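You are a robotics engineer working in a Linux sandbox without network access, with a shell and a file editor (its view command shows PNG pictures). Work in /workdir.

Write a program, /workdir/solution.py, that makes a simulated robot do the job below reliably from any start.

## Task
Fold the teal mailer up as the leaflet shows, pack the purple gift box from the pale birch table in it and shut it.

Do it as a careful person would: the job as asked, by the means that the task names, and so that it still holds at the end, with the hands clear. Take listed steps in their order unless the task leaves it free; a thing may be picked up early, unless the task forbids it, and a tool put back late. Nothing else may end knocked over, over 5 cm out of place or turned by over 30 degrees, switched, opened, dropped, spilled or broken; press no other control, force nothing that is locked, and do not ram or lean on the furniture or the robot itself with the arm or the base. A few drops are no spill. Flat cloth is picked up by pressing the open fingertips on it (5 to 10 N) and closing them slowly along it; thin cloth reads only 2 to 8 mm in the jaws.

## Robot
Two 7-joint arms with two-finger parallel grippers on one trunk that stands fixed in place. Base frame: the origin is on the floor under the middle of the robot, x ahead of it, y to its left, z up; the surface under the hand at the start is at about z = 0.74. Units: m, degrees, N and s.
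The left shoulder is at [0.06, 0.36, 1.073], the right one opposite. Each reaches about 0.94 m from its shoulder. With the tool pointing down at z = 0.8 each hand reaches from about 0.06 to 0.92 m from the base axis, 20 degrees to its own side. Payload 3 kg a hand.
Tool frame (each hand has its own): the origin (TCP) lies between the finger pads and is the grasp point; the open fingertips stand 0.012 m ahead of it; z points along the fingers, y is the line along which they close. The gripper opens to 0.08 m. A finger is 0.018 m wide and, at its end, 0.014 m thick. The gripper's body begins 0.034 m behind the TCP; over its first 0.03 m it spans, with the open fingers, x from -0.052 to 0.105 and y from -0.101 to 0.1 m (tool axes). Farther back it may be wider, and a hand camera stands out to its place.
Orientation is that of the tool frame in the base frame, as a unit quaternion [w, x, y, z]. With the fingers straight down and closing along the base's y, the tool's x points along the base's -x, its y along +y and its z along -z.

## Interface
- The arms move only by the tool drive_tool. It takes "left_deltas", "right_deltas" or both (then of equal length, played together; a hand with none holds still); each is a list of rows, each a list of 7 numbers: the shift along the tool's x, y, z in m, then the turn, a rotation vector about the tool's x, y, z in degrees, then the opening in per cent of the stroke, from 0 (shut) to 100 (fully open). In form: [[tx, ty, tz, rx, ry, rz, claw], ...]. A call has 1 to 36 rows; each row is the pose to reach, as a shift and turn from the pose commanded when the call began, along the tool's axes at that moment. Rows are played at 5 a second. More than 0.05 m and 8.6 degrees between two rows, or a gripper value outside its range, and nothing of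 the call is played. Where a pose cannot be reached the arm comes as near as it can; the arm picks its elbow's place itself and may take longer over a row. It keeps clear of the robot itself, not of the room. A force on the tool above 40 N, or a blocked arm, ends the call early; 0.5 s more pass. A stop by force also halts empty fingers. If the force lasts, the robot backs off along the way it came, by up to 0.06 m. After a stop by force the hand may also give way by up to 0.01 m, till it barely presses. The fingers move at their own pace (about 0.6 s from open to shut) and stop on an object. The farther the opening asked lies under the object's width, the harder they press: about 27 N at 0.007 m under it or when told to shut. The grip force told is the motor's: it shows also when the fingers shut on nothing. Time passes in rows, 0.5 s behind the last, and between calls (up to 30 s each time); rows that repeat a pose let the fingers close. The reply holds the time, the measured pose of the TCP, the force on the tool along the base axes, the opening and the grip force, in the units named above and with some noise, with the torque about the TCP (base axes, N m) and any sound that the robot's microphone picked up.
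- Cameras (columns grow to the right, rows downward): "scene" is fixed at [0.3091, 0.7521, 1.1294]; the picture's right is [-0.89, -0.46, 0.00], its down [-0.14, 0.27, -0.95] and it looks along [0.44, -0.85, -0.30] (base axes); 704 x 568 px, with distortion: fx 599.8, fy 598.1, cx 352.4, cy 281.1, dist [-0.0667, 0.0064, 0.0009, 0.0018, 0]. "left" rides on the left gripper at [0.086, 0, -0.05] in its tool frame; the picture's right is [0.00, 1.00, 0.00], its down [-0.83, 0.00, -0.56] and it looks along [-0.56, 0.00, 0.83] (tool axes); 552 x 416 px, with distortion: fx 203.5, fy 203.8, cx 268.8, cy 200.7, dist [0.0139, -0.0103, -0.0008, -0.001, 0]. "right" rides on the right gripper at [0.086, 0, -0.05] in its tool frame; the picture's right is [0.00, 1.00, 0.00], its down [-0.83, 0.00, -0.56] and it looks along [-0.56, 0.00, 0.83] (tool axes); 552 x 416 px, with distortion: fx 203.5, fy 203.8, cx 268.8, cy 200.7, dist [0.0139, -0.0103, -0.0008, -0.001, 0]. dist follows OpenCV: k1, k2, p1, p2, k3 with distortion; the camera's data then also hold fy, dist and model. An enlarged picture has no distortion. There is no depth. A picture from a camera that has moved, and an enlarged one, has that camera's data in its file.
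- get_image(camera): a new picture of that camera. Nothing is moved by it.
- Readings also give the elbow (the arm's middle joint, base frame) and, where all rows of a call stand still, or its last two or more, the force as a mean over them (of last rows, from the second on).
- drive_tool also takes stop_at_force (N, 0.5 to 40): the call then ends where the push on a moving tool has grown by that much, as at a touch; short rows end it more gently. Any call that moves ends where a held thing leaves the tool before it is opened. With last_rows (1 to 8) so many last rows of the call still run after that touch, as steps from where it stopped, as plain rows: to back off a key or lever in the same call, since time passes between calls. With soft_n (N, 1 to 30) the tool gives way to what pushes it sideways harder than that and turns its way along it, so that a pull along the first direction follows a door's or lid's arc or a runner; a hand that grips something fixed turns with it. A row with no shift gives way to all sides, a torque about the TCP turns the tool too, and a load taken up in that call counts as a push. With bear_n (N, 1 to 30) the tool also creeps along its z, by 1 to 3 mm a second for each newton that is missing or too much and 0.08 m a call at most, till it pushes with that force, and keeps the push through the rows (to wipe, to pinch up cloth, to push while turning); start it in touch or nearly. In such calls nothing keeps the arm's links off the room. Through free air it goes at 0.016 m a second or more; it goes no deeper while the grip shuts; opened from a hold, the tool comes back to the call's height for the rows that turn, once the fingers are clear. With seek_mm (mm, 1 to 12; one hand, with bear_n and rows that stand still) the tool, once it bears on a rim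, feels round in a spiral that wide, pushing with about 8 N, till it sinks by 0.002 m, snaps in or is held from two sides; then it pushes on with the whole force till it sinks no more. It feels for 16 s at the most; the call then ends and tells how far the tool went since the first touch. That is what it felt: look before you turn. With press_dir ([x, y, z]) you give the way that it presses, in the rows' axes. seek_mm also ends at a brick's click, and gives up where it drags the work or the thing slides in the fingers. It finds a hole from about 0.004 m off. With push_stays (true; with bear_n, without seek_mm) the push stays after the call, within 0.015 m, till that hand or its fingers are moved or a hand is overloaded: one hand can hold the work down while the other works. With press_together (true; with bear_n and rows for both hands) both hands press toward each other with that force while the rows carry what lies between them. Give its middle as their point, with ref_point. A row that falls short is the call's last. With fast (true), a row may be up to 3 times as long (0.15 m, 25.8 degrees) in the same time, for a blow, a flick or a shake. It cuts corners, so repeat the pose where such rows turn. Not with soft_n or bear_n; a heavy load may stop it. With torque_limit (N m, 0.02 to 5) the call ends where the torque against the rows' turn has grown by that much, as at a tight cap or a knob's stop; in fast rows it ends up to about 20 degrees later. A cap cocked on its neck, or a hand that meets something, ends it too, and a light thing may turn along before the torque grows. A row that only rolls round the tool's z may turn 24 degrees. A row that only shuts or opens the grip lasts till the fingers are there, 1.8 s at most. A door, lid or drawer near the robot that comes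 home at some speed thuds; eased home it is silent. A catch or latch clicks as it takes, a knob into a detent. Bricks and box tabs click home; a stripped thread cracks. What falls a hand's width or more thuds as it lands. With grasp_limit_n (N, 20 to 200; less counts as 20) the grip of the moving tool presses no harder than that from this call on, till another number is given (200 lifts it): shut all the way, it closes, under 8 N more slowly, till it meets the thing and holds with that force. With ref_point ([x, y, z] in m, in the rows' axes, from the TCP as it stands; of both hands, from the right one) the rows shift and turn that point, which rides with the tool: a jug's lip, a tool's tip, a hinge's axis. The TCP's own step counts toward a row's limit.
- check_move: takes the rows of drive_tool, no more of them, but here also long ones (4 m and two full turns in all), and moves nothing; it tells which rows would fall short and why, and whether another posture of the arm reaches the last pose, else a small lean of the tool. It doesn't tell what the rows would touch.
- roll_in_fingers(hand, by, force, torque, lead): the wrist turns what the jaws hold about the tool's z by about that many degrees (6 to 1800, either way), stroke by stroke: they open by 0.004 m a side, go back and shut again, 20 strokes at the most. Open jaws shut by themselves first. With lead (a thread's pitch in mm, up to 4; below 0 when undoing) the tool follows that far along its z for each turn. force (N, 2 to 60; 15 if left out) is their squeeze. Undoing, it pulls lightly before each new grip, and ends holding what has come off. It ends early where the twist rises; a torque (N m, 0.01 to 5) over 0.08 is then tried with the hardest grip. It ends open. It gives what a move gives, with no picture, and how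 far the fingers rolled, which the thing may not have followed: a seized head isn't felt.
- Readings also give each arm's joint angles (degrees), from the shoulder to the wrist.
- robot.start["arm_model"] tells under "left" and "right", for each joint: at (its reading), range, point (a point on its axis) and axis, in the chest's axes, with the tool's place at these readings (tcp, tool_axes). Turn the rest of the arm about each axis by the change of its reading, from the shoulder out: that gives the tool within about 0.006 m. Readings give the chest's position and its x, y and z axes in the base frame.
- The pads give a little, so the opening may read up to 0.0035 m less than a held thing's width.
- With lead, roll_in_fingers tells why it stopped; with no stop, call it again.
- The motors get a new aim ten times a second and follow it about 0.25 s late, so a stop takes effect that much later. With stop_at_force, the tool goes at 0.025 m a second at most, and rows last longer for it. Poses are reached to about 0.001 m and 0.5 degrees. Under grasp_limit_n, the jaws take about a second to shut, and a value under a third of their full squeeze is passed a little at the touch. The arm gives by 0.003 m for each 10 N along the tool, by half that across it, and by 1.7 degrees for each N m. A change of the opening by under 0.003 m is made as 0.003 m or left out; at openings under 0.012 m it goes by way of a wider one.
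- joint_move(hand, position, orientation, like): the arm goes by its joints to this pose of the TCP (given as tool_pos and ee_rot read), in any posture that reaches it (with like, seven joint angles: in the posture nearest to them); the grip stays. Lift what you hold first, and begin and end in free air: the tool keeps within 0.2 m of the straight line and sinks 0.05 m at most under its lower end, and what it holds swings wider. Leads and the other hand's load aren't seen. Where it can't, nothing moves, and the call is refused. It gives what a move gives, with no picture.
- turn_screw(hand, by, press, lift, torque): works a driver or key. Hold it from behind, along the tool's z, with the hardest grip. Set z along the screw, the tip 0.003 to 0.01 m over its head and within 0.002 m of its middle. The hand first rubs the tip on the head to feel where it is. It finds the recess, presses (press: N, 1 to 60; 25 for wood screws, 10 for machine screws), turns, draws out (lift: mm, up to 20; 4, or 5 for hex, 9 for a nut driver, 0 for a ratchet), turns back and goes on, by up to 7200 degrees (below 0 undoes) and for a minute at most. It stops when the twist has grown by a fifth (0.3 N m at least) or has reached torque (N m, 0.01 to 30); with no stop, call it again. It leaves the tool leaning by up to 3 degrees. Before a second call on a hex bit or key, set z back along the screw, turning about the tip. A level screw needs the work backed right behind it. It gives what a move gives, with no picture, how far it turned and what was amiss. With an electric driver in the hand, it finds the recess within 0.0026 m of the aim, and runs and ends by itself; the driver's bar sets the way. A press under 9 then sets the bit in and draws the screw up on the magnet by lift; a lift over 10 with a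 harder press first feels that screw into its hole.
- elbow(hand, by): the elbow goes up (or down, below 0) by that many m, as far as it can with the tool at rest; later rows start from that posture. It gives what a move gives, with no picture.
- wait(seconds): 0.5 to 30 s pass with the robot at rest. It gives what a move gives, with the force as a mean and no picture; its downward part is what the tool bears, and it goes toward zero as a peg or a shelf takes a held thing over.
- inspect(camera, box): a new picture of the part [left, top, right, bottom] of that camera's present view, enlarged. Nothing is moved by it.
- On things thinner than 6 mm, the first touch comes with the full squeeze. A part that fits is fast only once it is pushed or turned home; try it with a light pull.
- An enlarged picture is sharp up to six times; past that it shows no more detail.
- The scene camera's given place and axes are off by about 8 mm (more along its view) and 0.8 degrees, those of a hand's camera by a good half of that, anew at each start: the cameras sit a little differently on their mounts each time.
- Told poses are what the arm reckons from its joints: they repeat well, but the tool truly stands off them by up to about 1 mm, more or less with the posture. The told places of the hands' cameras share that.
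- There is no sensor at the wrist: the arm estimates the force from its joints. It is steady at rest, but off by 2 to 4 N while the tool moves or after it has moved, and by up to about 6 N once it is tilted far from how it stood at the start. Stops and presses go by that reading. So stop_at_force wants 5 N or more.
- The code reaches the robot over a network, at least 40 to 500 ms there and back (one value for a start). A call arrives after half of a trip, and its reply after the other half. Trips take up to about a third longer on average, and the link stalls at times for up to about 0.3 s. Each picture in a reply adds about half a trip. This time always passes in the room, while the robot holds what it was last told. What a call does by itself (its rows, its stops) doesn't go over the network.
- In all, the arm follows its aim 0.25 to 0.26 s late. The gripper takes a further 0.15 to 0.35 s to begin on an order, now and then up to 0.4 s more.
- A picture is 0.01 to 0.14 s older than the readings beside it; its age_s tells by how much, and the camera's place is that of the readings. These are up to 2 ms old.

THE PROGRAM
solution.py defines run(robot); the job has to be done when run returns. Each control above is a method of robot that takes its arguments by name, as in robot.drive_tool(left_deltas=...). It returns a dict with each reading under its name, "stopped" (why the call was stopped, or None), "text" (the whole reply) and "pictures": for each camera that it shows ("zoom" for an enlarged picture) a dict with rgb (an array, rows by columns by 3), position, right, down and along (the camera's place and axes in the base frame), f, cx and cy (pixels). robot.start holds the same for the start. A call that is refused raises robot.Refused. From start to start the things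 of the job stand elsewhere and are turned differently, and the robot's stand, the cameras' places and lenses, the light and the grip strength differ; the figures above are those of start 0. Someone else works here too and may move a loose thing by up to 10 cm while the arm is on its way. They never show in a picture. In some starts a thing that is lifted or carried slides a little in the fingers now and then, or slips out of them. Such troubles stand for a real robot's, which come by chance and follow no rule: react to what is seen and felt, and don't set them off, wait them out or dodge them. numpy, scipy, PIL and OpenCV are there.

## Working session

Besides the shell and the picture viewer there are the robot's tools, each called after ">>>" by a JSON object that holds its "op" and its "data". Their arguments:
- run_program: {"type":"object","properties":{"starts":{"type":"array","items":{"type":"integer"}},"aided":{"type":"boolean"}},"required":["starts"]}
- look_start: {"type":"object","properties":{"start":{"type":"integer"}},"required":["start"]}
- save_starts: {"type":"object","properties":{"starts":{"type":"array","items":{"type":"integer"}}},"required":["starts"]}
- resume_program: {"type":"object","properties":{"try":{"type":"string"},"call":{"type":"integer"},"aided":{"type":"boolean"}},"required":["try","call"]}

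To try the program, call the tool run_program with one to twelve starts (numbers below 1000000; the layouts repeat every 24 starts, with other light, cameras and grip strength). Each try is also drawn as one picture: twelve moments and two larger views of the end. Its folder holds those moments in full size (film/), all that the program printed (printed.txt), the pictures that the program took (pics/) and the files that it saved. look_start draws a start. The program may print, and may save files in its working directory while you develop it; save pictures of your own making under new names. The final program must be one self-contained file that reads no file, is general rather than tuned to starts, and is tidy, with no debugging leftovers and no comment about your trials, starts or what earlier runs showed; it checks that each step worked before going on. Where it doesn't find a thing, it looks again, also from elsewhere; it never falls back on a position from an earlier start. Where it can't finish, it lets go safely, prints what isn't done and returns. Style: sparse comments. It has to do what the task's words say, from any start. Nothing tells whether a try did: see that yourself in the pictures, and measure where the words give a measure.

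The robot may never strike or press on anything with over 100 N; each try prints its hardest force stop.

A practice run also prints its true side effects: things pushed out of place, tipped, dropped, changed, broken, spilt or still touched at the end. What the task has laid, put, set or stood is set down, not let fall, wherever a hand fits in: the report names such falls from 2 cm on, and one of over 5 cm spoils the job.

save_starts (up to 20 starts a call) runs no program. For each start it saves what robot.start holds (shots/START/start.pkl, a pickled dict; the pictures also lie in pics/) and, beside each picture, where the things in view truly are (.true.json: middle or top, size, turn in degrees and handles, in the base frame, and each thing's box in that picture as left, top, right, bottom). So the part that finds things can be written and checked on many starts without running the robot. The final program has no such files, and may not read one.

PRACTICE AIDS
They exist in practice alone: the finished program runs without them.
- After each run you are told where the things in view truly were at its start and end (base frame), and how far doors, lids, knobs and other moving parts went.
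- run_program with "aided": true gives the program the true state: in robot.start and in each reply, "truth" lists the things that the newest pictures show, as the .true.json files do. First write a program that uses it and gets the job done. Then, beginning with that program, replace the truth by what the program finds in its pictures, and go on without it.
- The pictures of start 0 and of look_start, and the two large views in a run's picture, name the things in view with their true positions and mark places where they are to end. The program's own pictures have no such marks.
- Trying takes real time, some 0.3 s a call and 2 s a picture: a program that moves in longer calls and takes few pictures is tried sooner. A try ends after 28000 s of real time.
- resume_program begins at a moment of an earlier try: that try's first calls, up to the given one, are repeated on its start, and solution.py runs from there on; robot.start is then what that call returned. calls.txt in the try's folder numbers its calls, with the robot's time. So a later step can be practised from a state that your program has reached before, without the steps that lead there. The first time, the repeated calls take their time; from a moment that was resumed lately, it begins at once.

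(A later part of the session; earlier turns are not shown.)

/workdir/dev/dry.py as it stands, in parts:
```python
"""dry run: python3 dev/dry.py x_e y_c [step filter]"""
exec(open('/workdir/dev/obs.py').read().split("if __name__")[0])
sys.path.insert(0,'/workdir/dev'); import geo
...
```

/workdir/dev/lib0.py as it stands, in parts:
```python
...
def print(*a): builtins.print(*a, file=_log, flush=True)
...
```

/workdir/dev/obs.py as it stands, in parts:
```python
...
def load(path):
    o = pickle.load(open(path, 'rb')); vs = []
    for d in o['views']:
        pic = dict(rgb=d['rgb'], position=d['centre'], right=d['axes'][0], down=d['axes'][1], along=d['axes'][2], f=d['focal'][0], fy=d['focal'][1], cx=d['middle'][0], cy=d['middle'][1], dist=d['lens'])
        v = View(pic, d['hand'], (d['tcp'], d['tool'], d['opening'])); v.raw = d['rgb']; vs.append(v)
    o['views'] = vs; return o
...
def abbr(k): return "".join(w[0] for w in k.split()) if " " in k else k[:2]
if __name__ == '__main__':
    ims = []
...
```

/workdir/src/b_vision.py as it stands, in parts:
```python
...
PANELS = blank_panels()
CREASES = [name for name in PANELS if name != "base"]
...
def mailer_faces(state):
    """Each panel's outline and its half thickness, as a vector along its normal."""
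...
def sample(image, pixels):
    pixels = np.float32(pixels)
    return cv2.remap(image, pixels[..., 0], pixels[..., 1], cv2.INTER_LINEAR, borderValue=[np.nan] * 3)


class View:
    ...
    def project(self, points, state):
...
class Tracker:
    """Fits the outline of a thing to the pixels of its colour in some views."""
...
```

```bash
cd /workdir; grep -c click runs/074_start7/log.txt; grep -A16 "z=0.026 o=0.0065" runs/074_start7/log.txt | sed 's/ q=\[[^]]*\]//g; s/ fr=.*//' | cut -c1-200; ls runs/074_start7; grep -il click runs/074_start7/*.* ; grep -h "probe" runs/073_start{0,9,12,13}/log.txt | sed 's/ fr=.*//; s/probe//' | grep -v "o=0.013" | cut -c1-130
```

```text
0
   probe r z=0.026 o=0.0065  F=[-1.  -0.8 -1.9] z=0.0262 w=0.0062 o/t/i=90.0/65.8/114.2 end=(-4.3,3.9)
#14 t=398.6 drive n=7 r p=[ 0.5508 -0.0818  0.7603] F=[-3.7, -4.6, 17.9] w=0.0072 g=3.5 
   probe r z=0.014 o=0.0065  F=[-3.7 -4.6 17.9] z=0.0203 w=0.0072 o/t/i=90.0/81.0/98.2 end=(-5.2,2.7)
#16 t=400.5 drive n=4 r p=[ 0.5508 -0.0819  0.7598] F=[-2.5, -1.5, 18.3] w=0.0073 g=4.0 
   probe r z=0.0125 o=0.0065  F=[-2.5 -1.5 18.3] z=0.0198 w=0.0073 o/t/i=89.5/88.2/91.2 end=(-5.1,2.2)
#18 t=402.2 drive n=4 r p=[ 0.5508 -0.0819  0.7596] F=[-1.4, -4.5, 23.5] w=0.0074 g=4.4 
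   probe r z=0.011 o=0.0065  F=[-1.4 -4.5 23.5] z=0.0196 w=0.0074 o/t/i=89.8/89.8/90.3 end=(-4.6,2.0)
#20 t=404.7 drive n=8 r p=[ 0.5519 -0.0823  0.764 ] F=[0.2, 0.1, -2.1] w=0.0102 g=0.1 
   probe r z=0.024 o=0.01  F=[ 0.2  0.1 -2.1] z=0.0240 w=0.0102 o/t/i=89.3/90.0/89.1 end=(-5.4,2.1)
#22 t=406.4 drive n=4 r p=[ 0.551  -0.0828  0.7643] F=[-0.7, -0.2, -1.4] w=0.0182 g=0.1 
   probe r z=0.024 o=0.018  F=[-0.7 -0.2 -1.4] z=0.0243 w=0.0182 o/t/i=89.3/89.8/89.2 end=(-5.4,2.1)
#24 t=408.3 drive n=5 r p=[ 0.551  -0.0822  0.7597] F=[-1.3, -1.2, 3.9] w=0.0182 g=0.1 
   probe r z=0.018 o=0.018  F=[-1.3 -1.2  3.9] z=0.0197 w=0.0182 o/t/i=89.4/89.8/89.3 end=(-5.4,2.1)
#26 t=410.0 drive n=4 r p=[ 0.551  -0.0819  0.7596] F=[-1.4, -1.6, 6.6] w=0.0181 g=0.1 
   probe r z=0.0165 o=0.018  F=[-1.4 -1.6  6.6] z=0.0196 w=0.0181 o/t/i=89.7/89.8/89.3 end=(-5.4,2.0)
#28 t=411.7 drive n=4 r p=[ 0.5512 -0.0815  0.7595] F=[-3.2, -1.6, 11.5] w=0.0181 g=0.1 
   probe r z=0.015 o=0.018  F=[-3.2 -1.6 11.5] z=0.0195 w=0.0181 o/t/i=90.2/89.8/89.2 end=(-5.5,2.0)
calls.txt
film
film.png
log.txt
pics
printed.txt
solution.py
runs/074_start7/solution.py
    r z=0.026 o=0.0065  F=[ 2.4 -1.9  0.2] z=0.0263 w=0.0063 o/t/i=90.4/71.7/108.6 end=(-4.3,3.4)
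    r z=0.015 o=0.0065 CLICK F=[-0.2 -1.4 14. ] z=0.0193 w=0.0078 o/t/i=90.5/88.8/90.3 end=(-5.4,2.1)
    r z=0.032 o=0.03  F=[ 1.4 -0.5 -1.4] z=0.0315 w=0.0296 o/t/i=89.3/89.2/89.9 end=(-5.4,2.1)
    l z=0.026 o=0.0065  F=[ 0.   1.9 -1. ] z=0.0258 w=0.0063 o/t/i=89.7/73.7/106.7 end=(-4.2,3.3)
    l z=0.015 o=0.0065 CLICK F=[-0.2  2.3 12. ] z=0.0196 w=0.0063 o/t/i=89.8/90.8/89.9 end=(-4.2,2.0)
    l z=0.032 o=0.03  F=[-0.8 -1.  -1.2] z=0.0321 w=0.0303 o/t/i=89.4/89.9/89.2 end=(-5.4,2.1)
    r z=0.026 o=0.0065  F=[ 1.4 -0.8  2.7] z=0.0263 w=0.0063 o/t/i=90.1/72.5/107.9 end=(-4.2,3.4)
    r z=0.015 o=0.0065 CLICK F=[-2.2  1.  13.7] z=0.0195 w=0.0083 o/t/i=89.3/90.8/88.3 end=(-5.4,2.0)
    r z=0.032 o=0.03  F=[ 0.2  2.9 -0.6] z=0.0315 w=0.03 o/t/i=89.3/90.1/88.9 end=(-5.4,2.1)
    l z=0.026 o=0.0065  F=[-0.3 -0.4 -0.5] z=0.0272 w=0.0069 o/t/i=89.7/78.8/100.9 end=(-4.8,2.9)
    l z=0.015 o=0.0065 CLICK F=[0.9 1.5 7.4] z=0.0195 w=0.0073 o/t/i=90.5/88.3/91.5 end=(-4.9,2.1)
    l z=0.032 o=0.03  F=[ 1.3 -2.  -1.1] z=0.0333 w=0.03 o/t/i=89.4/87.9/91.1 end=(-5.4,2.2)
    r z=0.026 o=0.0065  F=[ 0.4 -0.2  2.8] z=0.0259 w=0.0064 o/t/i=90.4/74.7/105.7 end=(-4.2,3.2)
    r z=0.015 o=0.0065 CLICK F=[ 2.3  0.  11.2] z=0.0190 w=0.0067 o/t/i=90.1/90.0/90.6 end=(-4.3,2.0)
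    r z=0.032 o=0.03  F=[ 2.8 -0.1  0.6] z=0.0318 w=0.0297 o/t/i=89.3/89.1/89.9 end=(-5.4,2.1)
    l z=0.026 o=0.0065  F=[-3.3  4.1 -0.1] z=0.0260 w=0.0064 o/t/i=89.4/84.1/94.9 end=(-5.4,2.5)
    l z=0.015 o=0.0065 CLICK F=[-2.5  5.5 10.7] z=0.0195 w=0.0064 o/t/i=89.6/93.4/87.3 end=(-4.2,1.8)
    l z=0.032 o=0.03  F=[0.  0.3 0.3] z=0.0318 w=0.0304 o/t/i=89.4/93.4/85.6 end=(-5.4,1.8)
    r z=0.026 o=0.0065  F=[-0.2 -1.7 -1.9] z=0.0255 w=0.0065 o/t/i=90.3/73.2/107.2 end=(-4.2,3.3)
    r z=0.015 o=0.0065 CLICK F=[ 0.6 -4.5 11. ] z=0.0196 w=0.0065 o/t/i=90.5/88.2/92.3 end=(-4.3,2.1)
    r z=0.032 o=0.03  F=[ 0.1  1.7 -1.8] z=0.0315 w=0.0295 o/t/i=89.3/87.2/91.8 end=(-5.4,2.3)
    l z=0.026 o=0.0065  F=[-1.1  1.3  1.1] z=0.0261 w=0.0065 o/t/i=89.8/73.1/107.2 end=(-4.3,3.4)
    l z=0.015 o=0.0065 CLICK F=[-3.7  2.7 13.1] z=0.0190 w=0.0065 o/t/i=89.5/96.2/84.4 end=(-4.2,1.5)
    l z=0.032 o=0.03  F=[-1.1 -1.2 -1.2] z=0.0321 w=0.0304 o/t/i=89.4/94.1/84.9 end=(-5.4,1.7)
```

```bash
cd /workdir; cat > tmp/w.py <<'EOF'
exec(open('/workdir/dev/obs.py').read().split("if __name__")[0])
def ear_angle(tr, state, ear):
    lines = [cv2.GaussianBlur(cv2.morphologyEx(np.float32(score > 0), cv2.MORPH_BLACKHAT, np.ones((9, 9))), (0, 0), 1.5) for score in tr.scores]
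    def brown(angle):
        c = mailer_faces({**state, ear: angle})[list(PANELS).index(ear)][0]
        pts = np.vstack([np.linspace(c[0], c[1], 8)[3:], np.linspace(c[1], c[2], 10)])
        return np.nansum([sample(l, v.project(pts, state)[None]) for v, l in zip(tr.views, lines)]) / len(pts)
    A = np.arange(0, 121, 3); r = np.array([brown(a) for a in A]); b = r.argmax()
    return A[b], r[b], r[np.abs(A - A[b]) > 20].max()
for path in sorted(glob.glob('/workdir/runs/06[589]*/obs*.pkl') + glob.glob('/workdir/runs/073*/obs*.pkl')):
    o = pickle.load(open(path, 'rb'))
    if o['kind'] != 'look' or 'ears' not in o['step']: continue
    o = load(path); S = o['got']; tr = Tracker(mailer_faces, mailerness, o['views'])
    ears = [e for e in CREASES if 'ear' in e and ('left' in o['step'] or 'right' in e)]
    print(path.split('/')[-2][4:], end=' ')
    for e in ears:
        a, r, r2 = ear_angle(tr, S, e); print(f"{o['truth'].get(e, np.nan):.0f}/{a}({r:.2f},{r2:.2f})", end=' ')
    print(end='\n' if 'right' in o['step'] else '| ')
EOF
python3 tmp/w.py
```

```text
start11 86/87(1.16,0.15) 83/84(0.91,0.05) -1/63(0.07,0.01) -1/117(0.12,0.06) | start11 86/87(1.09,0.19) 82/81(0.94,0.05) 
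start8 86/87(0.88,0.13) 82/81(0.78,0.04) -1/63(0.04,0.01) 0/114(0.14,0.02) | start8 88/90(0.74,0.11) 83/84(0.79,0.05) 
start10 85/87(1.08,0.25) 84/84(0.96,0.06) -1/63(0.07,0.00) 0/111(0.13,0.04) | start10 85/87(1.11,0.32) 82/84(0.94,0.05) 
start2 85/87(1.16,0.14) 83/81(0.91,0.05) -1/63(0.09,0.03) -0/114(0.14,0.05) | start2 86/84(0.99,0.18) 83/81(0.91,0.05) 
start3 86/87(1.29,0.19) 83/81(0.94,0.09) -0/63(0.07,0.01) -1/117(0.11,0.02) | start3 86/87(1.04,0.23) 81/81(0.98,0.04) 
start4 84/87(0.94,0.18) 84/81(0.82,0.06) -1/63(0.09,0.05) 0/114(0.16,0.02) | start4 86/87(0.91,0.17) 81/81(0.95,0.05) 
start0 83/81(0.98,0.11) 84/84(0.97,0.05) -1/60(0.08,0.00) 0/111(0.13,0.08) | start0 84/81(0.98,0.19) 84/84(0.90,0.03) 
start1 85/87(0.97,0.14) 84/84(0.78,0.05) -1/18(0.08,0.07) 0/0(0.15,0.14) | start1 84/84(0.91,0.13) 84/84(0.97,0.05) 
start5 84/84(1.01,0.21) 84/84(0.97,0.05) -1/60(0.10,0.06) 0/108(0.13,0.07) | start5 84/84(0.92,0.16) 84/84(0.95,0.05) 
start6 84/84(0.94,0.15) 85/84(0.92,0.05) -1/60(0.08,0.02) 0/108(0.13,0.09) | start6 83/84(0.95,0.19) 84/84(0.87,0.05) 
start0 83/81(0.94,0.14) 84/84(0.92,0.05) -1/60(0.09,0.00) 0/111(0.13,0.09) | start0 83/81(1.00,0.20) 85/84(0.89,0.06) 
start12 85/87(1.05,0.18) 84/84(0.99,0.05) -1/63(0.09,0.00) -1/114(0.11,0.07) | start12 88/87(0.95,0.18) 87/90(0.89,0.06) -1/63(0.10,0.03) -1/111(0.09,0.03) | start12 81/78(0.96,0.20) 87/87(0.94,0.04) 
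start13 83/84(0.75,0.13) 84/84(0.85,0.05) -1/60(0.08,0.06) 0/108(0.14,0.08) | start13 84/84(0.89,0.18) 84/84(0.73,0.03) 
start13 88/87(0.74,0.15) 88/90(0.63,0.08) 
start7 84/84(0.73,0.14) 84/84(0.91,0.06) -1/60(0.06,0.03) 0/108(0.13,0.08) | start7 83/84(1.11,0.15) 85/84(0.85,0.04) 
start9 83/81(0.78,0.09) 84/84(0.97,0.06) -1/63(0.08,0.00) 0/111(0.12,0.07) | start9 83/84(1.03,0.16) 84/84(0.97,0.05) 
```

```bash
cd /workdir && wc -l src/*.py && cat build.sh && cat src/a_motion.py
```

```text
  206 src/a_motion.py
  333 src/b_vision.py
  647 src/c_job.py
 1186 total
#!/bin/sh
# build.sh [extra dev files]: without arguments the final program
cd /workdir; { cat src/a_motion.py; printf '\n\n'; cat src/b_vision.py; printf '\n\n'; cat src/c_job.py; for f in "$@"; do cat dev/$f.py; done; } > solution.py; python3 -c "compile(open('solution.py').read(),'s','exec')"
"""Fold the teal mailer, pack the purple gift box in it and shut the lid.

The mailer's frame has its origin under the middle of the base, y towards the lid and z up.
A pose is (TCP position, tool axes, opening). Lengths are in metres, angles in degrees.
"""
import re
from contextlib import suppress
from functools import partial

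import cv2
import numpy as np
from scipy.spatial.transform import Rotation

TABLE = 0.74
X, Y, Z = np.eye(3)
HANDS = {-1: "left", 1: "right"}
TIP, HALF_FINGER, FINGER = 0.012, 0.009, 0.0135
INNER_TIP = np.array([-HALF_FINGER, 0, TIP])
OUTER_TIP = np.array([HALF_FINGER, 0, TIP])
HEEL = np.array([-0.052, 0, -0.046])
SHOULDERS = {"left": np.array([0.06, 0.36, 1.073]), "right": np.array([0.06, -0.36, 1.073])}
ELBOW_OUT = [-83, 51, 98, 137, -57, 68, 50]
TRAVEL_Z = TABLE + 0.24
SET_TIME = 7


class Setback(Exception):
    """A move did not go as planned; the step may be tried again."""


class Unfinished(Exception):
    """The job cannot be completed."""


def sin(angle):
    return np.sin(np.radians(angle))


def cos(angle):
    return np.cos(np.radians(angle))


def wrap(angle, period=360):
    return (angle + period / 2) % period - period / 2


def norm(vector):
    return float(np.linalg.norm(vector))


def vec(*parts):
    return np.array(parts, float)


def turn(vector):
    return Rotation.from_rotvec(np.radians(vector)).as_matrix()


def swing(first, second, angle):
    return first * cos(angle) + second * sin(angle)


def axes(fingers, camera_side):
    z = fingers / norm(fingers)
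    x = camera_side - z * (camera_side @ z)
    x = x / norm(x)
    return np.column_stack([x, np.cross(z, x), z])


def leaning(side, angle):
    """Fingers down, with the wrist and the camera tipped towards the given side."""
    side = side / norm(side)
    return axes(-swing(Z, side, angle), side)


def touching(point, tool, part, opening=0.0):
    """The pose that puts a part of the hand at a point."""
    return point - tool @ part, tool, opening


def standing(point, tool, opening=0.0):
    """The pose that puts the lowest edge of the fingertips at a point."""
    return touching(point, tool, Z * TIP - vec(HALF_FINGER, FINGER, 0) * np.sign(tool[2].round(2)), opening)


def shifted(pose, by, opening=None):
    return pose[0] + by, pose[1], pose[2] if opening is None else opening


def stretch(hand, pose):
    """How far the wrist is from the shoulder in a pose."""
    fingers = pose[1][:, 2]
    wrist = pose[0] - fingers * 0.21 - SHOULDERS[hand]
    return np.hypot(wrist @ fingers, norm(np.cross(wrist, fingers)) - 0.088)


def within_reach(hand, pose):
    return stretch(hand, pose) < 0.7


class Frame:
    def __init__(self, x, y, yaw):
        self.origin, self.yaw, self.axes = vec(x, y, TABLE), yaw, turn(Z * yaw)

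    def point(self, local):
        return self.origin + local @ self.axes.T

    def local(self, point):
        return (point - self.origin) @ self.axes

    def pose(self, local):
        return self.point(local[0]), self.axes @ local[1], local[2]

    def child(self, x, y, yaw):
        return Frame(*self.point(vec(x, y, 0))[:2], self.yaw + yaw)


class Arms:
    """Keeps each hand's aim apart from the pose that the robot has as commanded, which a stop resets."""

    def __init__(self, robot):
        self.robot, self.reply = robot, robot.start
        self.aim = {hand: self.measured(hand) for hand in HANDS.values()}
        self.commanded, self.posture, self.clicks = dict(self.aim), {}, 0

    def measured(self, hand):
        w, x, y, z = self.reply[hand + "_ee_rot"]
        return vec(*self.reply[hand + "_tool_pos"]), Rotation.from_quat([x, y, z, w]).as_matrix(), self.opening(hand)

    def opening(self, hand):
        return self.reply[hand + "_width"]

    def gripping(self, hand):
        return self.reply[hand + "_finger_force"] > 8

    def force(self, hand):
        return vec(*self.reply[hand + "_wrist_force"])

    def _rows(self, hand, way, step, twist):
        rows, (start, tool, _) = [], self.commanded[hand]
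        for end, end_tool, opening in way:
            spin = np.degrees(Rotation.from_matrix(tool.T @ end_tool).as_rotvec())
            count = max(1, int(np.ceil(max(norm(end - start) / step, norm(spin) / twist) - 1e-6)))
            rows += [(start + (end - start) * t, tool @ turn(spin * t), opening) for t in np.arange(1, count + 1) / count]
            start, tool = end, end_tool
        return rows

    def _deltas(self, hand, rows):
        start, tool, _ = self.commanded[hand]
        return [[*(tool.T @ (p - start)).tolist(), *np.degrees(Rotation.from_matrix(tool.T @ r).as_rotvec()).tolist(),
                 float(np.clip(opening / 0.0008, 0, 100))] for p, r, opening in rows]

    def move(self, ways, step=0.04, twist=8.0, carrying=False, **options):
        """Take each hand through its poses."""
        restore = {hand: [pose] for hand, pose in self.aim.items() if pose is not self.commanded[hand]}
        rows = {hand: self._rows(hand, way, step, twist) for hand, way in {**restore, **ways}.items()}
        count = max(map(len, rows.values()))
        rows = {hand: r + r[-1:] * (count - len(r)) for hand, r in rows.items()}
        for first in range(0, count, 36):
            part = {hand: r[first:first + 36] for hand, r in rows.items()}
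            self.reply = self.robot.drive_tool(**{hand + "_deltas": self._deltas(hand, r) for hand, r in part.items()}, **options)
            self.clicks += "click" in self.reply["text"]
            stopped = self.reply["stopped"] or ("out of reach" if "out of reach" in self.reply["text"] else None)
            if stopped:
                self.posture = {}
                self.commanded = {hand: shifted(self.measured(hand), 0, 0.0 if self.gripping(hand) else None) for hand in self.aim}
                self.aim.update({hand: self.commanded[hand] for hand in ways})
                slip = re.search(r"row (\d+).*left the tool", stopped)
                if carrying or not slip:
                    raise Setback(stopped)
                played = min(first + int(slip[1]), count - 1)
                return self.move({hand: r[played:] for hand, r in rows.items()}, step, twist, **options)
            for hand, r in part.items():
                self.aim[hand] = self.commanded[hand] = r[-1]

    def go(self, hand, *way, **options):
        self.move({hand: way}, **options)

    def over_to(self, hand, pose):
        """The way to a pose by the travelling height, slowing down at its end."""
        here = self.aim[hand]
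        above = [shifted(p, Z * max(0, TRAVEL_Z - p[0][2])) for p in (here, pose)]
        return [*above, above[1], shifted(pose, Z * 0.012), shifted(pose, Z * 0.003), pose]

    def grip(self, hand, opening, **options):
        self.go(hand, *[shifted(self.aim[hand], 0, opening)] * 6, **options)

    def pause(self, seconds):
        self.reply = self.robot.wait(seconds=seconds)

    def settle(self, hand, pose):
        """Reach a pose with the elbow out, so that the arms keep clear of each other."""
        x, y, z, w = Rotation.from_matrix(pose[1]).as_quat()
        self.reply = self.robot.joint_move(hand=hand, position=pose[0].tolist(), orientation=[w, x, y, z], like=ELBOW_OUT)
        self.aim[hand] = self.commanded[hand] = pose[0], pose[1], self.aim[hand][2]
        self.posture[hand] = vec(*self.reply[hand + "_joint angles"])

    def retire(self, poses):
        try:
            self.move({hand: self.over_to(hand, pose)[:2] + [pose] for hand, pose in poses.items()})
        except Setback:
            if min(self.aim[hand][0][2] for hand in poses) < TRAVEL_Z - 0.02:
                raise
        for hand, pose in poses.items():
            if hand not in self.posture or np.abs(self.reply[hand + "_joint angles"] - self.posture[hand]).max() > 15:
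                self.settle(hand, pose)
```

```bash
cd /workdir && cat src/b_vision.py
```

```text
# The blank: each panel has its parent, a point and the direction of its crease, and its flat outline.
BASE_X, BASE_Y, WALL, CARD = 0.0857, 0.051, 0.0441, 0.002
LID_HINGE = vec(0, 0.0516, 0.0445)
LID_LENGTH, LID_X, WING, TUCK = 0.0995, 0.078, 0.035, 0.038
GIFT = vec(0.089, 0.051, 0.021)
UPRIGHT = 81


def mirrored(half):
    return half + [(-x, y) for x, y in half[::-1] if x]


def strip(start, end, start_width, end_width):
    return [(start, -start_width), (end, -end_width), (end, end_width), (start, start_width)]


def blank_panels():
    ear = [(0.0835, 0.0945), (0.1055, 0.093), (0.131, 0.078), (0.131, 0.0577), (0.1267, 0.0537), (0.0835, 0.0537)]
    wing = [(0.078, 0.0965), (0.087, 0.1), (0.095, 0.107), (0.102, 0.117), (0.113, 0.138), (0.113, 0.177), (0.078, 0.189)]
    notch = [(0.011 * cos(a), -0.096 + 0.011 * sin(a)) for a in (0, 45, 90)]
    corner = [(0.0488 + 0.024 * cos(a), 0.208 + 0.024 * sin(a)) for a in (0, 22.5, 45, 67.5, 90)]
    panels = {
        "base": (None, (0, 0), X, strip(-BASE_X, BASE_X, BASE_Y, BASE_Y)),
        "front": ("base", (0, -BASE_Y), -X, mirrored([(0.0845, -BASE_Y), (0.0845, -0.096)] + notch)),
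        "back": ("base", (0, BASE_Y), X, mirrored([(0.0845, BASE_Y), (0.0845, 0.0945)])),
        "lid": ("back", (0, 0.0945), X, mirrored([(LID_X, 0.0945), (LID_X, 0.194)])),
        "tuck": ("lid", (0, 0.194), X, mirrored([(0.0728, 0.194)] + corner)),
    }
    for side, name in HANDS.items():
        for part, parent, crease, outline in (
            ("front ear", "front", 0.0835, [(x, -y) for x, y in ear]),
            ("back ear", "back", 0.0835, ear),
            ("wing", "lid", LID_X, wing),
            ("outer", "base", BASE_X, strip(BASE_X, 0.1298, 0.052, 0.052)),
            ("top", name + " outer", 0.1298, strip(0.1298, 0.1345, 0.05, 0.049)),
            ("inner", name + " top", 0.1345, strip(0.1345, 0.1776, 0.049, 0.046)),
        ):
            panels[f"{name} {part}"] = parent, (side * crease, 0), -side * Y, [(side * x, y) for x, y in outline]
    return {name: (parent, vec(*point, CARD / 2), axis, np.c_[outline, np.full(len(outline), CARD / 2)])
            for name, (parent, point, axis, outline) in panels.items()}


PANELS = blank_panels()
CREASES = [name for name in PANELS if name != "base"]
PLACE = ["x", "y", "yaw"]
MOUNT = {hand: [f"{hand} camera {i}" for i in range(6)] for hand in HANDS.values()}


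def frame_of(state):
    return Frame(*(state[key] for key in PLACE))


def rodrigues(vector):
    return cv2.Rodrigues(np.radians(vector))[0]


def mailer_faces(state):
    """Each panel's outline and its half thickness, as a vector along its normal."""
    frame = frame_of(state)
    placed, faces = {None: (frame.axes, frame.origin)}, []
    for name, (parent, point, axis, outline) in PANELS.items():
        spin, shift = placed[parent]
        fold = rodrigues(axis * state.get(name, 0.0))
        spin, shift = placed[name] = spin @ fold, shift + spin @ (point - fold @ point)
        faces.append((outline @ spin.T + shift, spin[:, 2] * CARD / 2))
    return faces


def gift_faces(state):
    foot = vec((-1, -1, 0), (1, -1, 0), (1, 1, 0), (-1, 1, 0)) * GIFT / 2
    low = frame_of(state).point(foot) + Z * state.get("lift", 0.0)
    high = low + Z * GIFT[2]
    return [(high, 0 * Z)] + [(np.array([low[i - 1], low[i], high[i], high[i - 1]]), 0 * Z) for i in range(4)]


def corners_of(faces):
    return np.vstack([corners for corners, _ in faces])


def hand_parts(opening):
    """Corner points of the fingers and of the gripper's body, in the tool frame."""
    sections = ((0.012, -0.002, 0.017, 0.014), (0.014, -0.002, 0.03, -0.025), (0.014, 0, 0.05, -0.04))
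    finger = vec(*[(x * half, opening / 2 + y, z) for half, *ys, z in sections for x in (-1, 1) for y in ys])
    return finger, finger * vec(1, -1, 1), vec(*[(x, y, z) for x, z in ((-0.02, -0.03), (0.02, -0.06)) for y in (-0.2, 0.2)])


def tealness(rgb):
    red, green, blue = np.moveaxis(rgb, -1, 0)
    return (0.5 * (green + blue) - red) / (0.5 * (green + blue) + red + 16) - 0.06


def purpleness(rgb):
    red, green, blue = np.moveaxis(rgb, -1, 0)
    return (np.minimum(red, blue) - green) / (np.minimum(red, blue) + green + 16) - 0.03


def mailerness(rgb):
    """Teal, leaving open what lies behind the gift."""
    return np.where(purpleness(rgb) > 0, np.nan, tealness(rgb))


def birchness(rgb):
    return np.where(tealness(rgb) < -0.04, 1.3 * rgb[..., 1] - rgb[..., 2], np.nan)


def sample(image, pixels):
    pixels = np.float32(pixels)
    return cv2.remap(image, pixels[..., 0], pixels[..., 1], cv2.INTER_LINEAR, borderValue=[np.nan] * 3)


class View:
    """A hand camera's picture. A state may hold corrections to the camera's mount, in the tool's axes."""

    def __init__(self, picture, hand, pose):
        self.rgb = cv2.GaussianBlur(np.float32(picture["rgb"]), (0, 0), 0.7)
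        self.hand, self.tcp, self.tool = hand, pose[0], pose[1]
        self.centre = vec(*picture["position"])
        self.axes = vec(picture["right"], picture["down"], picture["along"])
        self.focal = vec(picture["f"], picture.get("fy", picture["f"]))
        self.middle = vec(picture["cx"], picture["cy"])
        self.lens = picture.get("dist", np.zeros(5))
        self.size = vec(*self.rgb.shape[1::-1])
        for part in hand_parts(pose[2]):
            hidden = cv2.convexHull(np.int32(self.project(self.tcp + part @ self.tool.T, {})))
            cv2.fillConvexPoly(self.rgb, hidden, [np.nan] * 3)

    def camera(self, state):
        error = vec(*(state.get(key, 0.0) for key in MOUNT[self.hand]))
        return self.centre + self.tool @ error[:3], self.axes @ rodrigues(self.tool @ error[3:]).T

    def project(self, points, state):
        centre, looking = self.camera(state)
        seen = (points - centre) @ looking.T
        x, y = np.moveaxis(np.clip(seen[..., :2] / np.maximum(seen[..., 2:], 1e-3), -1.7, 1.7), -1, 0)
        k1, k2, p1, p2, k3 = self.lens
        r2 = np.minimum(x * x + y * y, 3)
        radial = 1 + r2 * (k1 + r2 * (k2 + r2 * k3))
        bent = np.stack([x * radial + 2 * p1 * x * y + p2 * (r2 + 2 * x * x),
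                         y * radial + 2 * p2 * x * y + p1 * (r2 + 2 * y * y)], -1)
        return bent * self.focal + self.middle

    def outlines(self, faces, state):
        """The faces' corners on the side that the camera sees."""
        return [corners + half * np.sign(half @ (self.centre - corners[0])) for corners, half in faces]

    def paint(self, faces, state, scale=1.0):
        canvas = np.zeros(np.int32(self.size[::-1] * scale), np.uint8)
        outlines = self.outlines(faces, state)
        pixels = np.int32(((self.project(np.vstack(outlines), state) + 0.5) * scale - 0.5) * 16)
        for polygon in np.split(pixels, np.cumsum([len(o) for o in outlines[:-1]])):
            cv2.fillPoly(canvas, [polygon], 1, shift=4)
        return canvas


class Tracker:
    """Fits the outline of a thing to the pixels of its colour in some views."""

    COARSE = 0.25

    def __init__(self, faces, colour, views):
        self.faces, self.views = faces, views
        self.scores = [np.float32(colour(view.rgb)) for view in views]
        self.signs = [cv2.resize(np.nan_to_num(np.sign(score)), tuple(np.int32(view.size * self.COARSE)), interpolation=cv2.INTER_AREA)
                      for score, view in zip(self.scores, views)]

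    def overlap(self, state):
        faces = self.faces(state)
        return sum(float((view.paint(faces, state, self.COARSE) * signs).sum()) for view, signs in zip(self.views, self.signs))

    def cover(self, state):
        """The share of the thing's area that has its colour, apart from lettering."""
        faces = self.faces(state)
        seen = np.concatenate([cv2.morphologyEx(signs, cv2.MORPH_CLOSE, np.ones((5, 5)))[view.paint(faces, state, self.COARSE) > 0]
                               for view, signs in zip(self.views, self.signs)])
        return (seen > 0).sum() / max(np.count_nonzero(seen), 1)

    def search(self, state, steps):
        """Climb towards the best overlap, one value at a time, with shrinking steps."""
        best = self.overlap(state)
        for scale in (1, 1, 0.5, 0.25):
            for key, step in steps.items():
                for trial in [{**state, key: state[key] + step * scale * n} for n in (-1, 1, -2, 2)]:
                    score = self.overlap(trial)
                    if score > best + 1:
                        best, state = score, trial
        return state

    def _edges(self, view, score, state, reach):
        """Points on the outline, with the way out of it and how far that way the colour ends."""
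        faces = self.faces(state)
        outlines = view.outlines(faces, state)
        corners = np.vstack(outlines)
        pixels = view.project(corners, state)
        first, mixes, normals = 0, [], []
        for outline in outlines:
            index = first + np.arange(len(outline))
            first += len(outline)
            sense = np.sign(cv2.contourArea(np.float32(pixels[index]), True))
            for a, b in zip(index, np.roll(index, -1)):
                along = pixels[b] - pixels[a]
                count = int(norm(corners[b] - corners[a]) / 0.004) if norm(along) > 5 else 0
                for t in (np.arange(count) + 0.5) / max(count, 1):
                    mixes.append((a, b, t))
                    normals.append(sense * vec(along[1], -along[0]) / norm(along))
        (a, b, t), normals = np.array(mixes).T, np.array(normals)
        blend = np.zeros((len(t), len(corners)))
        blend[np.arange(len(t)), np.int32(a)], blend[np.arange(len(t)), np.int32(b)] = 1 - t, t
        points = blend @ corners
        pixels = view.project(points, state)
        metre = view.focal[0] / np.maximum((points - view.centre) @ view.axes[2], 0.02)

        def across(image, offsets):
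            return sample(image, pixels[:, None] + normals[:, None] * (offsets * metre[:, None])[..., None])

        canvas = np.float32(view.paint(faces, state))
        rim = (across(canvas, vec(0.0025, 0.004, 0.006)) < 0.5).all(1) & (across(canvas, vec(-0.002, -0.004)) > 0.5).all(1)
        # Card that is seen edge-on shows its brown flutes.
        edge_on = [(c, half) for c, half in faces if abs(half @ (c[0] - view.centre)) < 0.08 * norm(half) * norm(c[0] - view.centre)]
        if edge_on:
            rim &= across(cv2.dilate(np.float32(view.paint(edge_on, state)), np.ones((9, 9))), vec(0))[:, 0] < 0.5
        offsets = np.linspace(-reach, reach, 41)
        values = across(score, offsets)
        rim &= np.isfinite(values).all(1)
        inside, outside = values[:, :-1], values[:, 1:]
        with np.errstate(invalid="ignore", divide="ignore"):
            ends = np.where((inside > 0) & (outside <= 0), offsets[:-1] + inside / (inside - outside) * reach / 20, np.inf)
        gaps = ends[np.arange(len(ends)), np.abs(ends).argmin(1)]
        found = rim & np.isfinite(gaps)
        targets = pixels[found] + normals[found] * (gaps * metre)[found, None]
        return blend[found], normals[found] / metre[found, None], targets

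    def refine(self, state, spreads):
        """Least squares on the outline; the spreads tell which values may change, and by about how much."""
        keys, spread = list(spreads), vec(*spreads.values())
        change = np.zeros(len(keys))

        def changed(by):
            return {**state, **{key: state.get(key, 0.0) + value for key, value in zip(keys, by * spread)}}

        for reach in (0.012, 0.008, 0.005, 0.003, 0.003):
            edges = [self._edges(view, score, changed(change), reach) for view, score in zip(self.views, self.scores)]

            def misses(by):
                trial = changed(by)
                faces = self.faces(trial)
                return np.concatenate([
                    ((view.project(blend @ np.vstack(view.outlines(faces, trial)), trial) - targets) * normals).sum(1)
                    for view, (blend, normals, targets) in zip(self.views, edges)]) / 0.002

            miss = misses(change)
            slope = np.column_stack([(misses(change + 0.01 * unit) - miss) / 0.01 for unit in np.eye(len(keys))])
            step = np.zeros(len(keys))
            for _ in range(5):
                weight = 1 / (1 + ((miss + slope @ step) * 0.002 / (reach / 4)) ** 2)
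                step = -np.linalg.solve(slope.T * weight @ slope + np.eye(len(keys)), slope.T * weight @ miss + change)
            change = change + step
        return changed(change)


def locked_creases(state):
    """The creases that an upright side wall holds at right angles."""
    locked = [hand for hand in HANDS.values() if state[hand + " outer"] > UPRIGHT]
    return [f"{hand} {part}" for hand in locked for part in ("top", "inner", "front ear", "back ear")] + ["front", "back"] * bool(locked)


def loose_creases(state, changed):
    """The creases that can be seen and may have moved."""
    fast = locked_creases(state) + ["front", "back"] * any(state[hand + " outer"] > 20 for hand in HANDS.values())
    return [crease for crease in CREASES if (crease in changed or crease == "lid" and state["back"] > 20) and crease not in fast]


def fit_mailer(views, guesses, changed):
    """The state that fits best, starting from some guesses, and how well it fits."""
    tracker = Tracker(mailer_faces, mailerness, views)
    found = [tracker.search(guess, {"x": 0.006, "y": 0.006, "yaw": 3, **dict.fromkeys(loose_creases(guess, changed), 8)}) for guess in guesses]
    best = max(({**state, **dict.fromkeys(locked_creases(state), 89.0)} for state in found), key=tracker.overlap)
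    state = tracker.refine(best, {"x": 0.01, "y": 0.01, "yaw": 3, **dict.fromkeys(loose_creases(best, changed), 6)})
    return state, tracker.cover(state)


class Plan:
    """The table as seen from straight above, put together from some views."""

    CELL = 0.002
    XS, YS = np.arange(0.3, 1.05, CELL), np.arange(-0.65, 0.75, CELL)

    def __init__(self, views, state, height=0.0):
        self.points = np.stack([*np.meshgrid(self.XS, self.YS, indexing="ij"), np.full((len(self.XS), len(self.YS)), TABLE + height)], -1)
        self.layers = np.array([sample(view.rgb, view.project(self.points, state)) for view in views])

    def share(self, test):
        """In which part of the views that show a place it passes a test."""
        with np.errstate(invalid="ignore"):
            return test(self.layers).sum(0) / np.maximum(np.isfinite(self.layers[..., 0]).sum(0), 1)

    def patches(self, mask, smallest):
        """The points of each connected patch, largest first."""
        count, labels, stats, _ = cv2.connectedComponentsWithStats(cv2.morphologyEx(np.uint8(mask), cv2.MORPH_CLOSE, np.ones((5, 5))))
        areas = stats[:, cv2.CC_STAT_AREA] * self.CELL ** 2
        return [self.points[labels == i] for i in sorted(range(1, count), key=lambda i: -areas[i]) if areas[i] > smallest]

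    def near_edge(self, behind):
        """A frame on the table's near edge, with x pointing onto the table."""
        birch = birchness(self.layers)
        columns = np.abs(self.YS - 0.05) < 0.35
        rise = (birch[:, 4:] - birch[:, :-4])[:, self.XS[2:-2] < behind][:, :, columns]
        rise = np.float32(np.nan_to_num(np.clip(rise, 0, 80)).mean(0))
        best = []
        for slope in np.arange(-0.15, 0.151, 0.005):
            rows = np.arange(len(rise))[:, None] + slope * self.YS[columns] / self.CELL
            score = np.nan_to_num(sample(rise, np.stack(np.broadcast_arrays(np.arange(rise.shape[1]), rows), -1))).mean(1)
            top = np.flatnonzero(score > 0.6 * score.max())
            top = top[np.abs(top - score.argmax()) < 4]
            best.append((score.max(), np.average(self.XS[2:][top], weights=score[top] + 1e-9), slope))
        strength, x, slope = max(best)
        return Frame(x, 0, -np.degrees(np.arctan(slope))) if strength > 10 else None

    def room(self, edge):
        """A function that tells how far a point is from other things and from the table's far and side edges."""
        depth, along, _ = np.moveaxis(edge.local(self.points), -1, 0)
        near = (np.abs(depth - 0.1) < 0.08) & (np.abs(along) < 0.3)
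        clear = cv2.dilate(np.uint8(self.share(lambda rgb: np.fmax(tealness(rgb), purpleness(rgb)) > 0) > 0), np.ones((7, 7))) > 0
        clear |= depth < 0.02
        for rgb in self.layers:
            birch, tint = birchness(rgb), rgb / (rgb.sum(-1, keepdims=True) + 1)
            usual = near & np.isfinite(birch)
            alike = np.linalg.norm(tint - np.median(tint[usual], 0), axis=-1) < 0.035
            clear |= alike & (birch > 0.62 * np.median(birch[usual])) | (rgb[..., 1] > 235) & (rgb[..., 2] > 160)
        clear = cv2.morphologyEx(np.uint8(clear), cv2.MORPH_CLOSE, np.ones((7, 7)))
        distance = cv2.distanceTransform(clear, cv2.DIST_L2, 5) * self.CELL
        return lambda point: distance[np.abs(self.XS - point[0]).argmin(), np.abs(self.YS - point[1]).argmin()]
```

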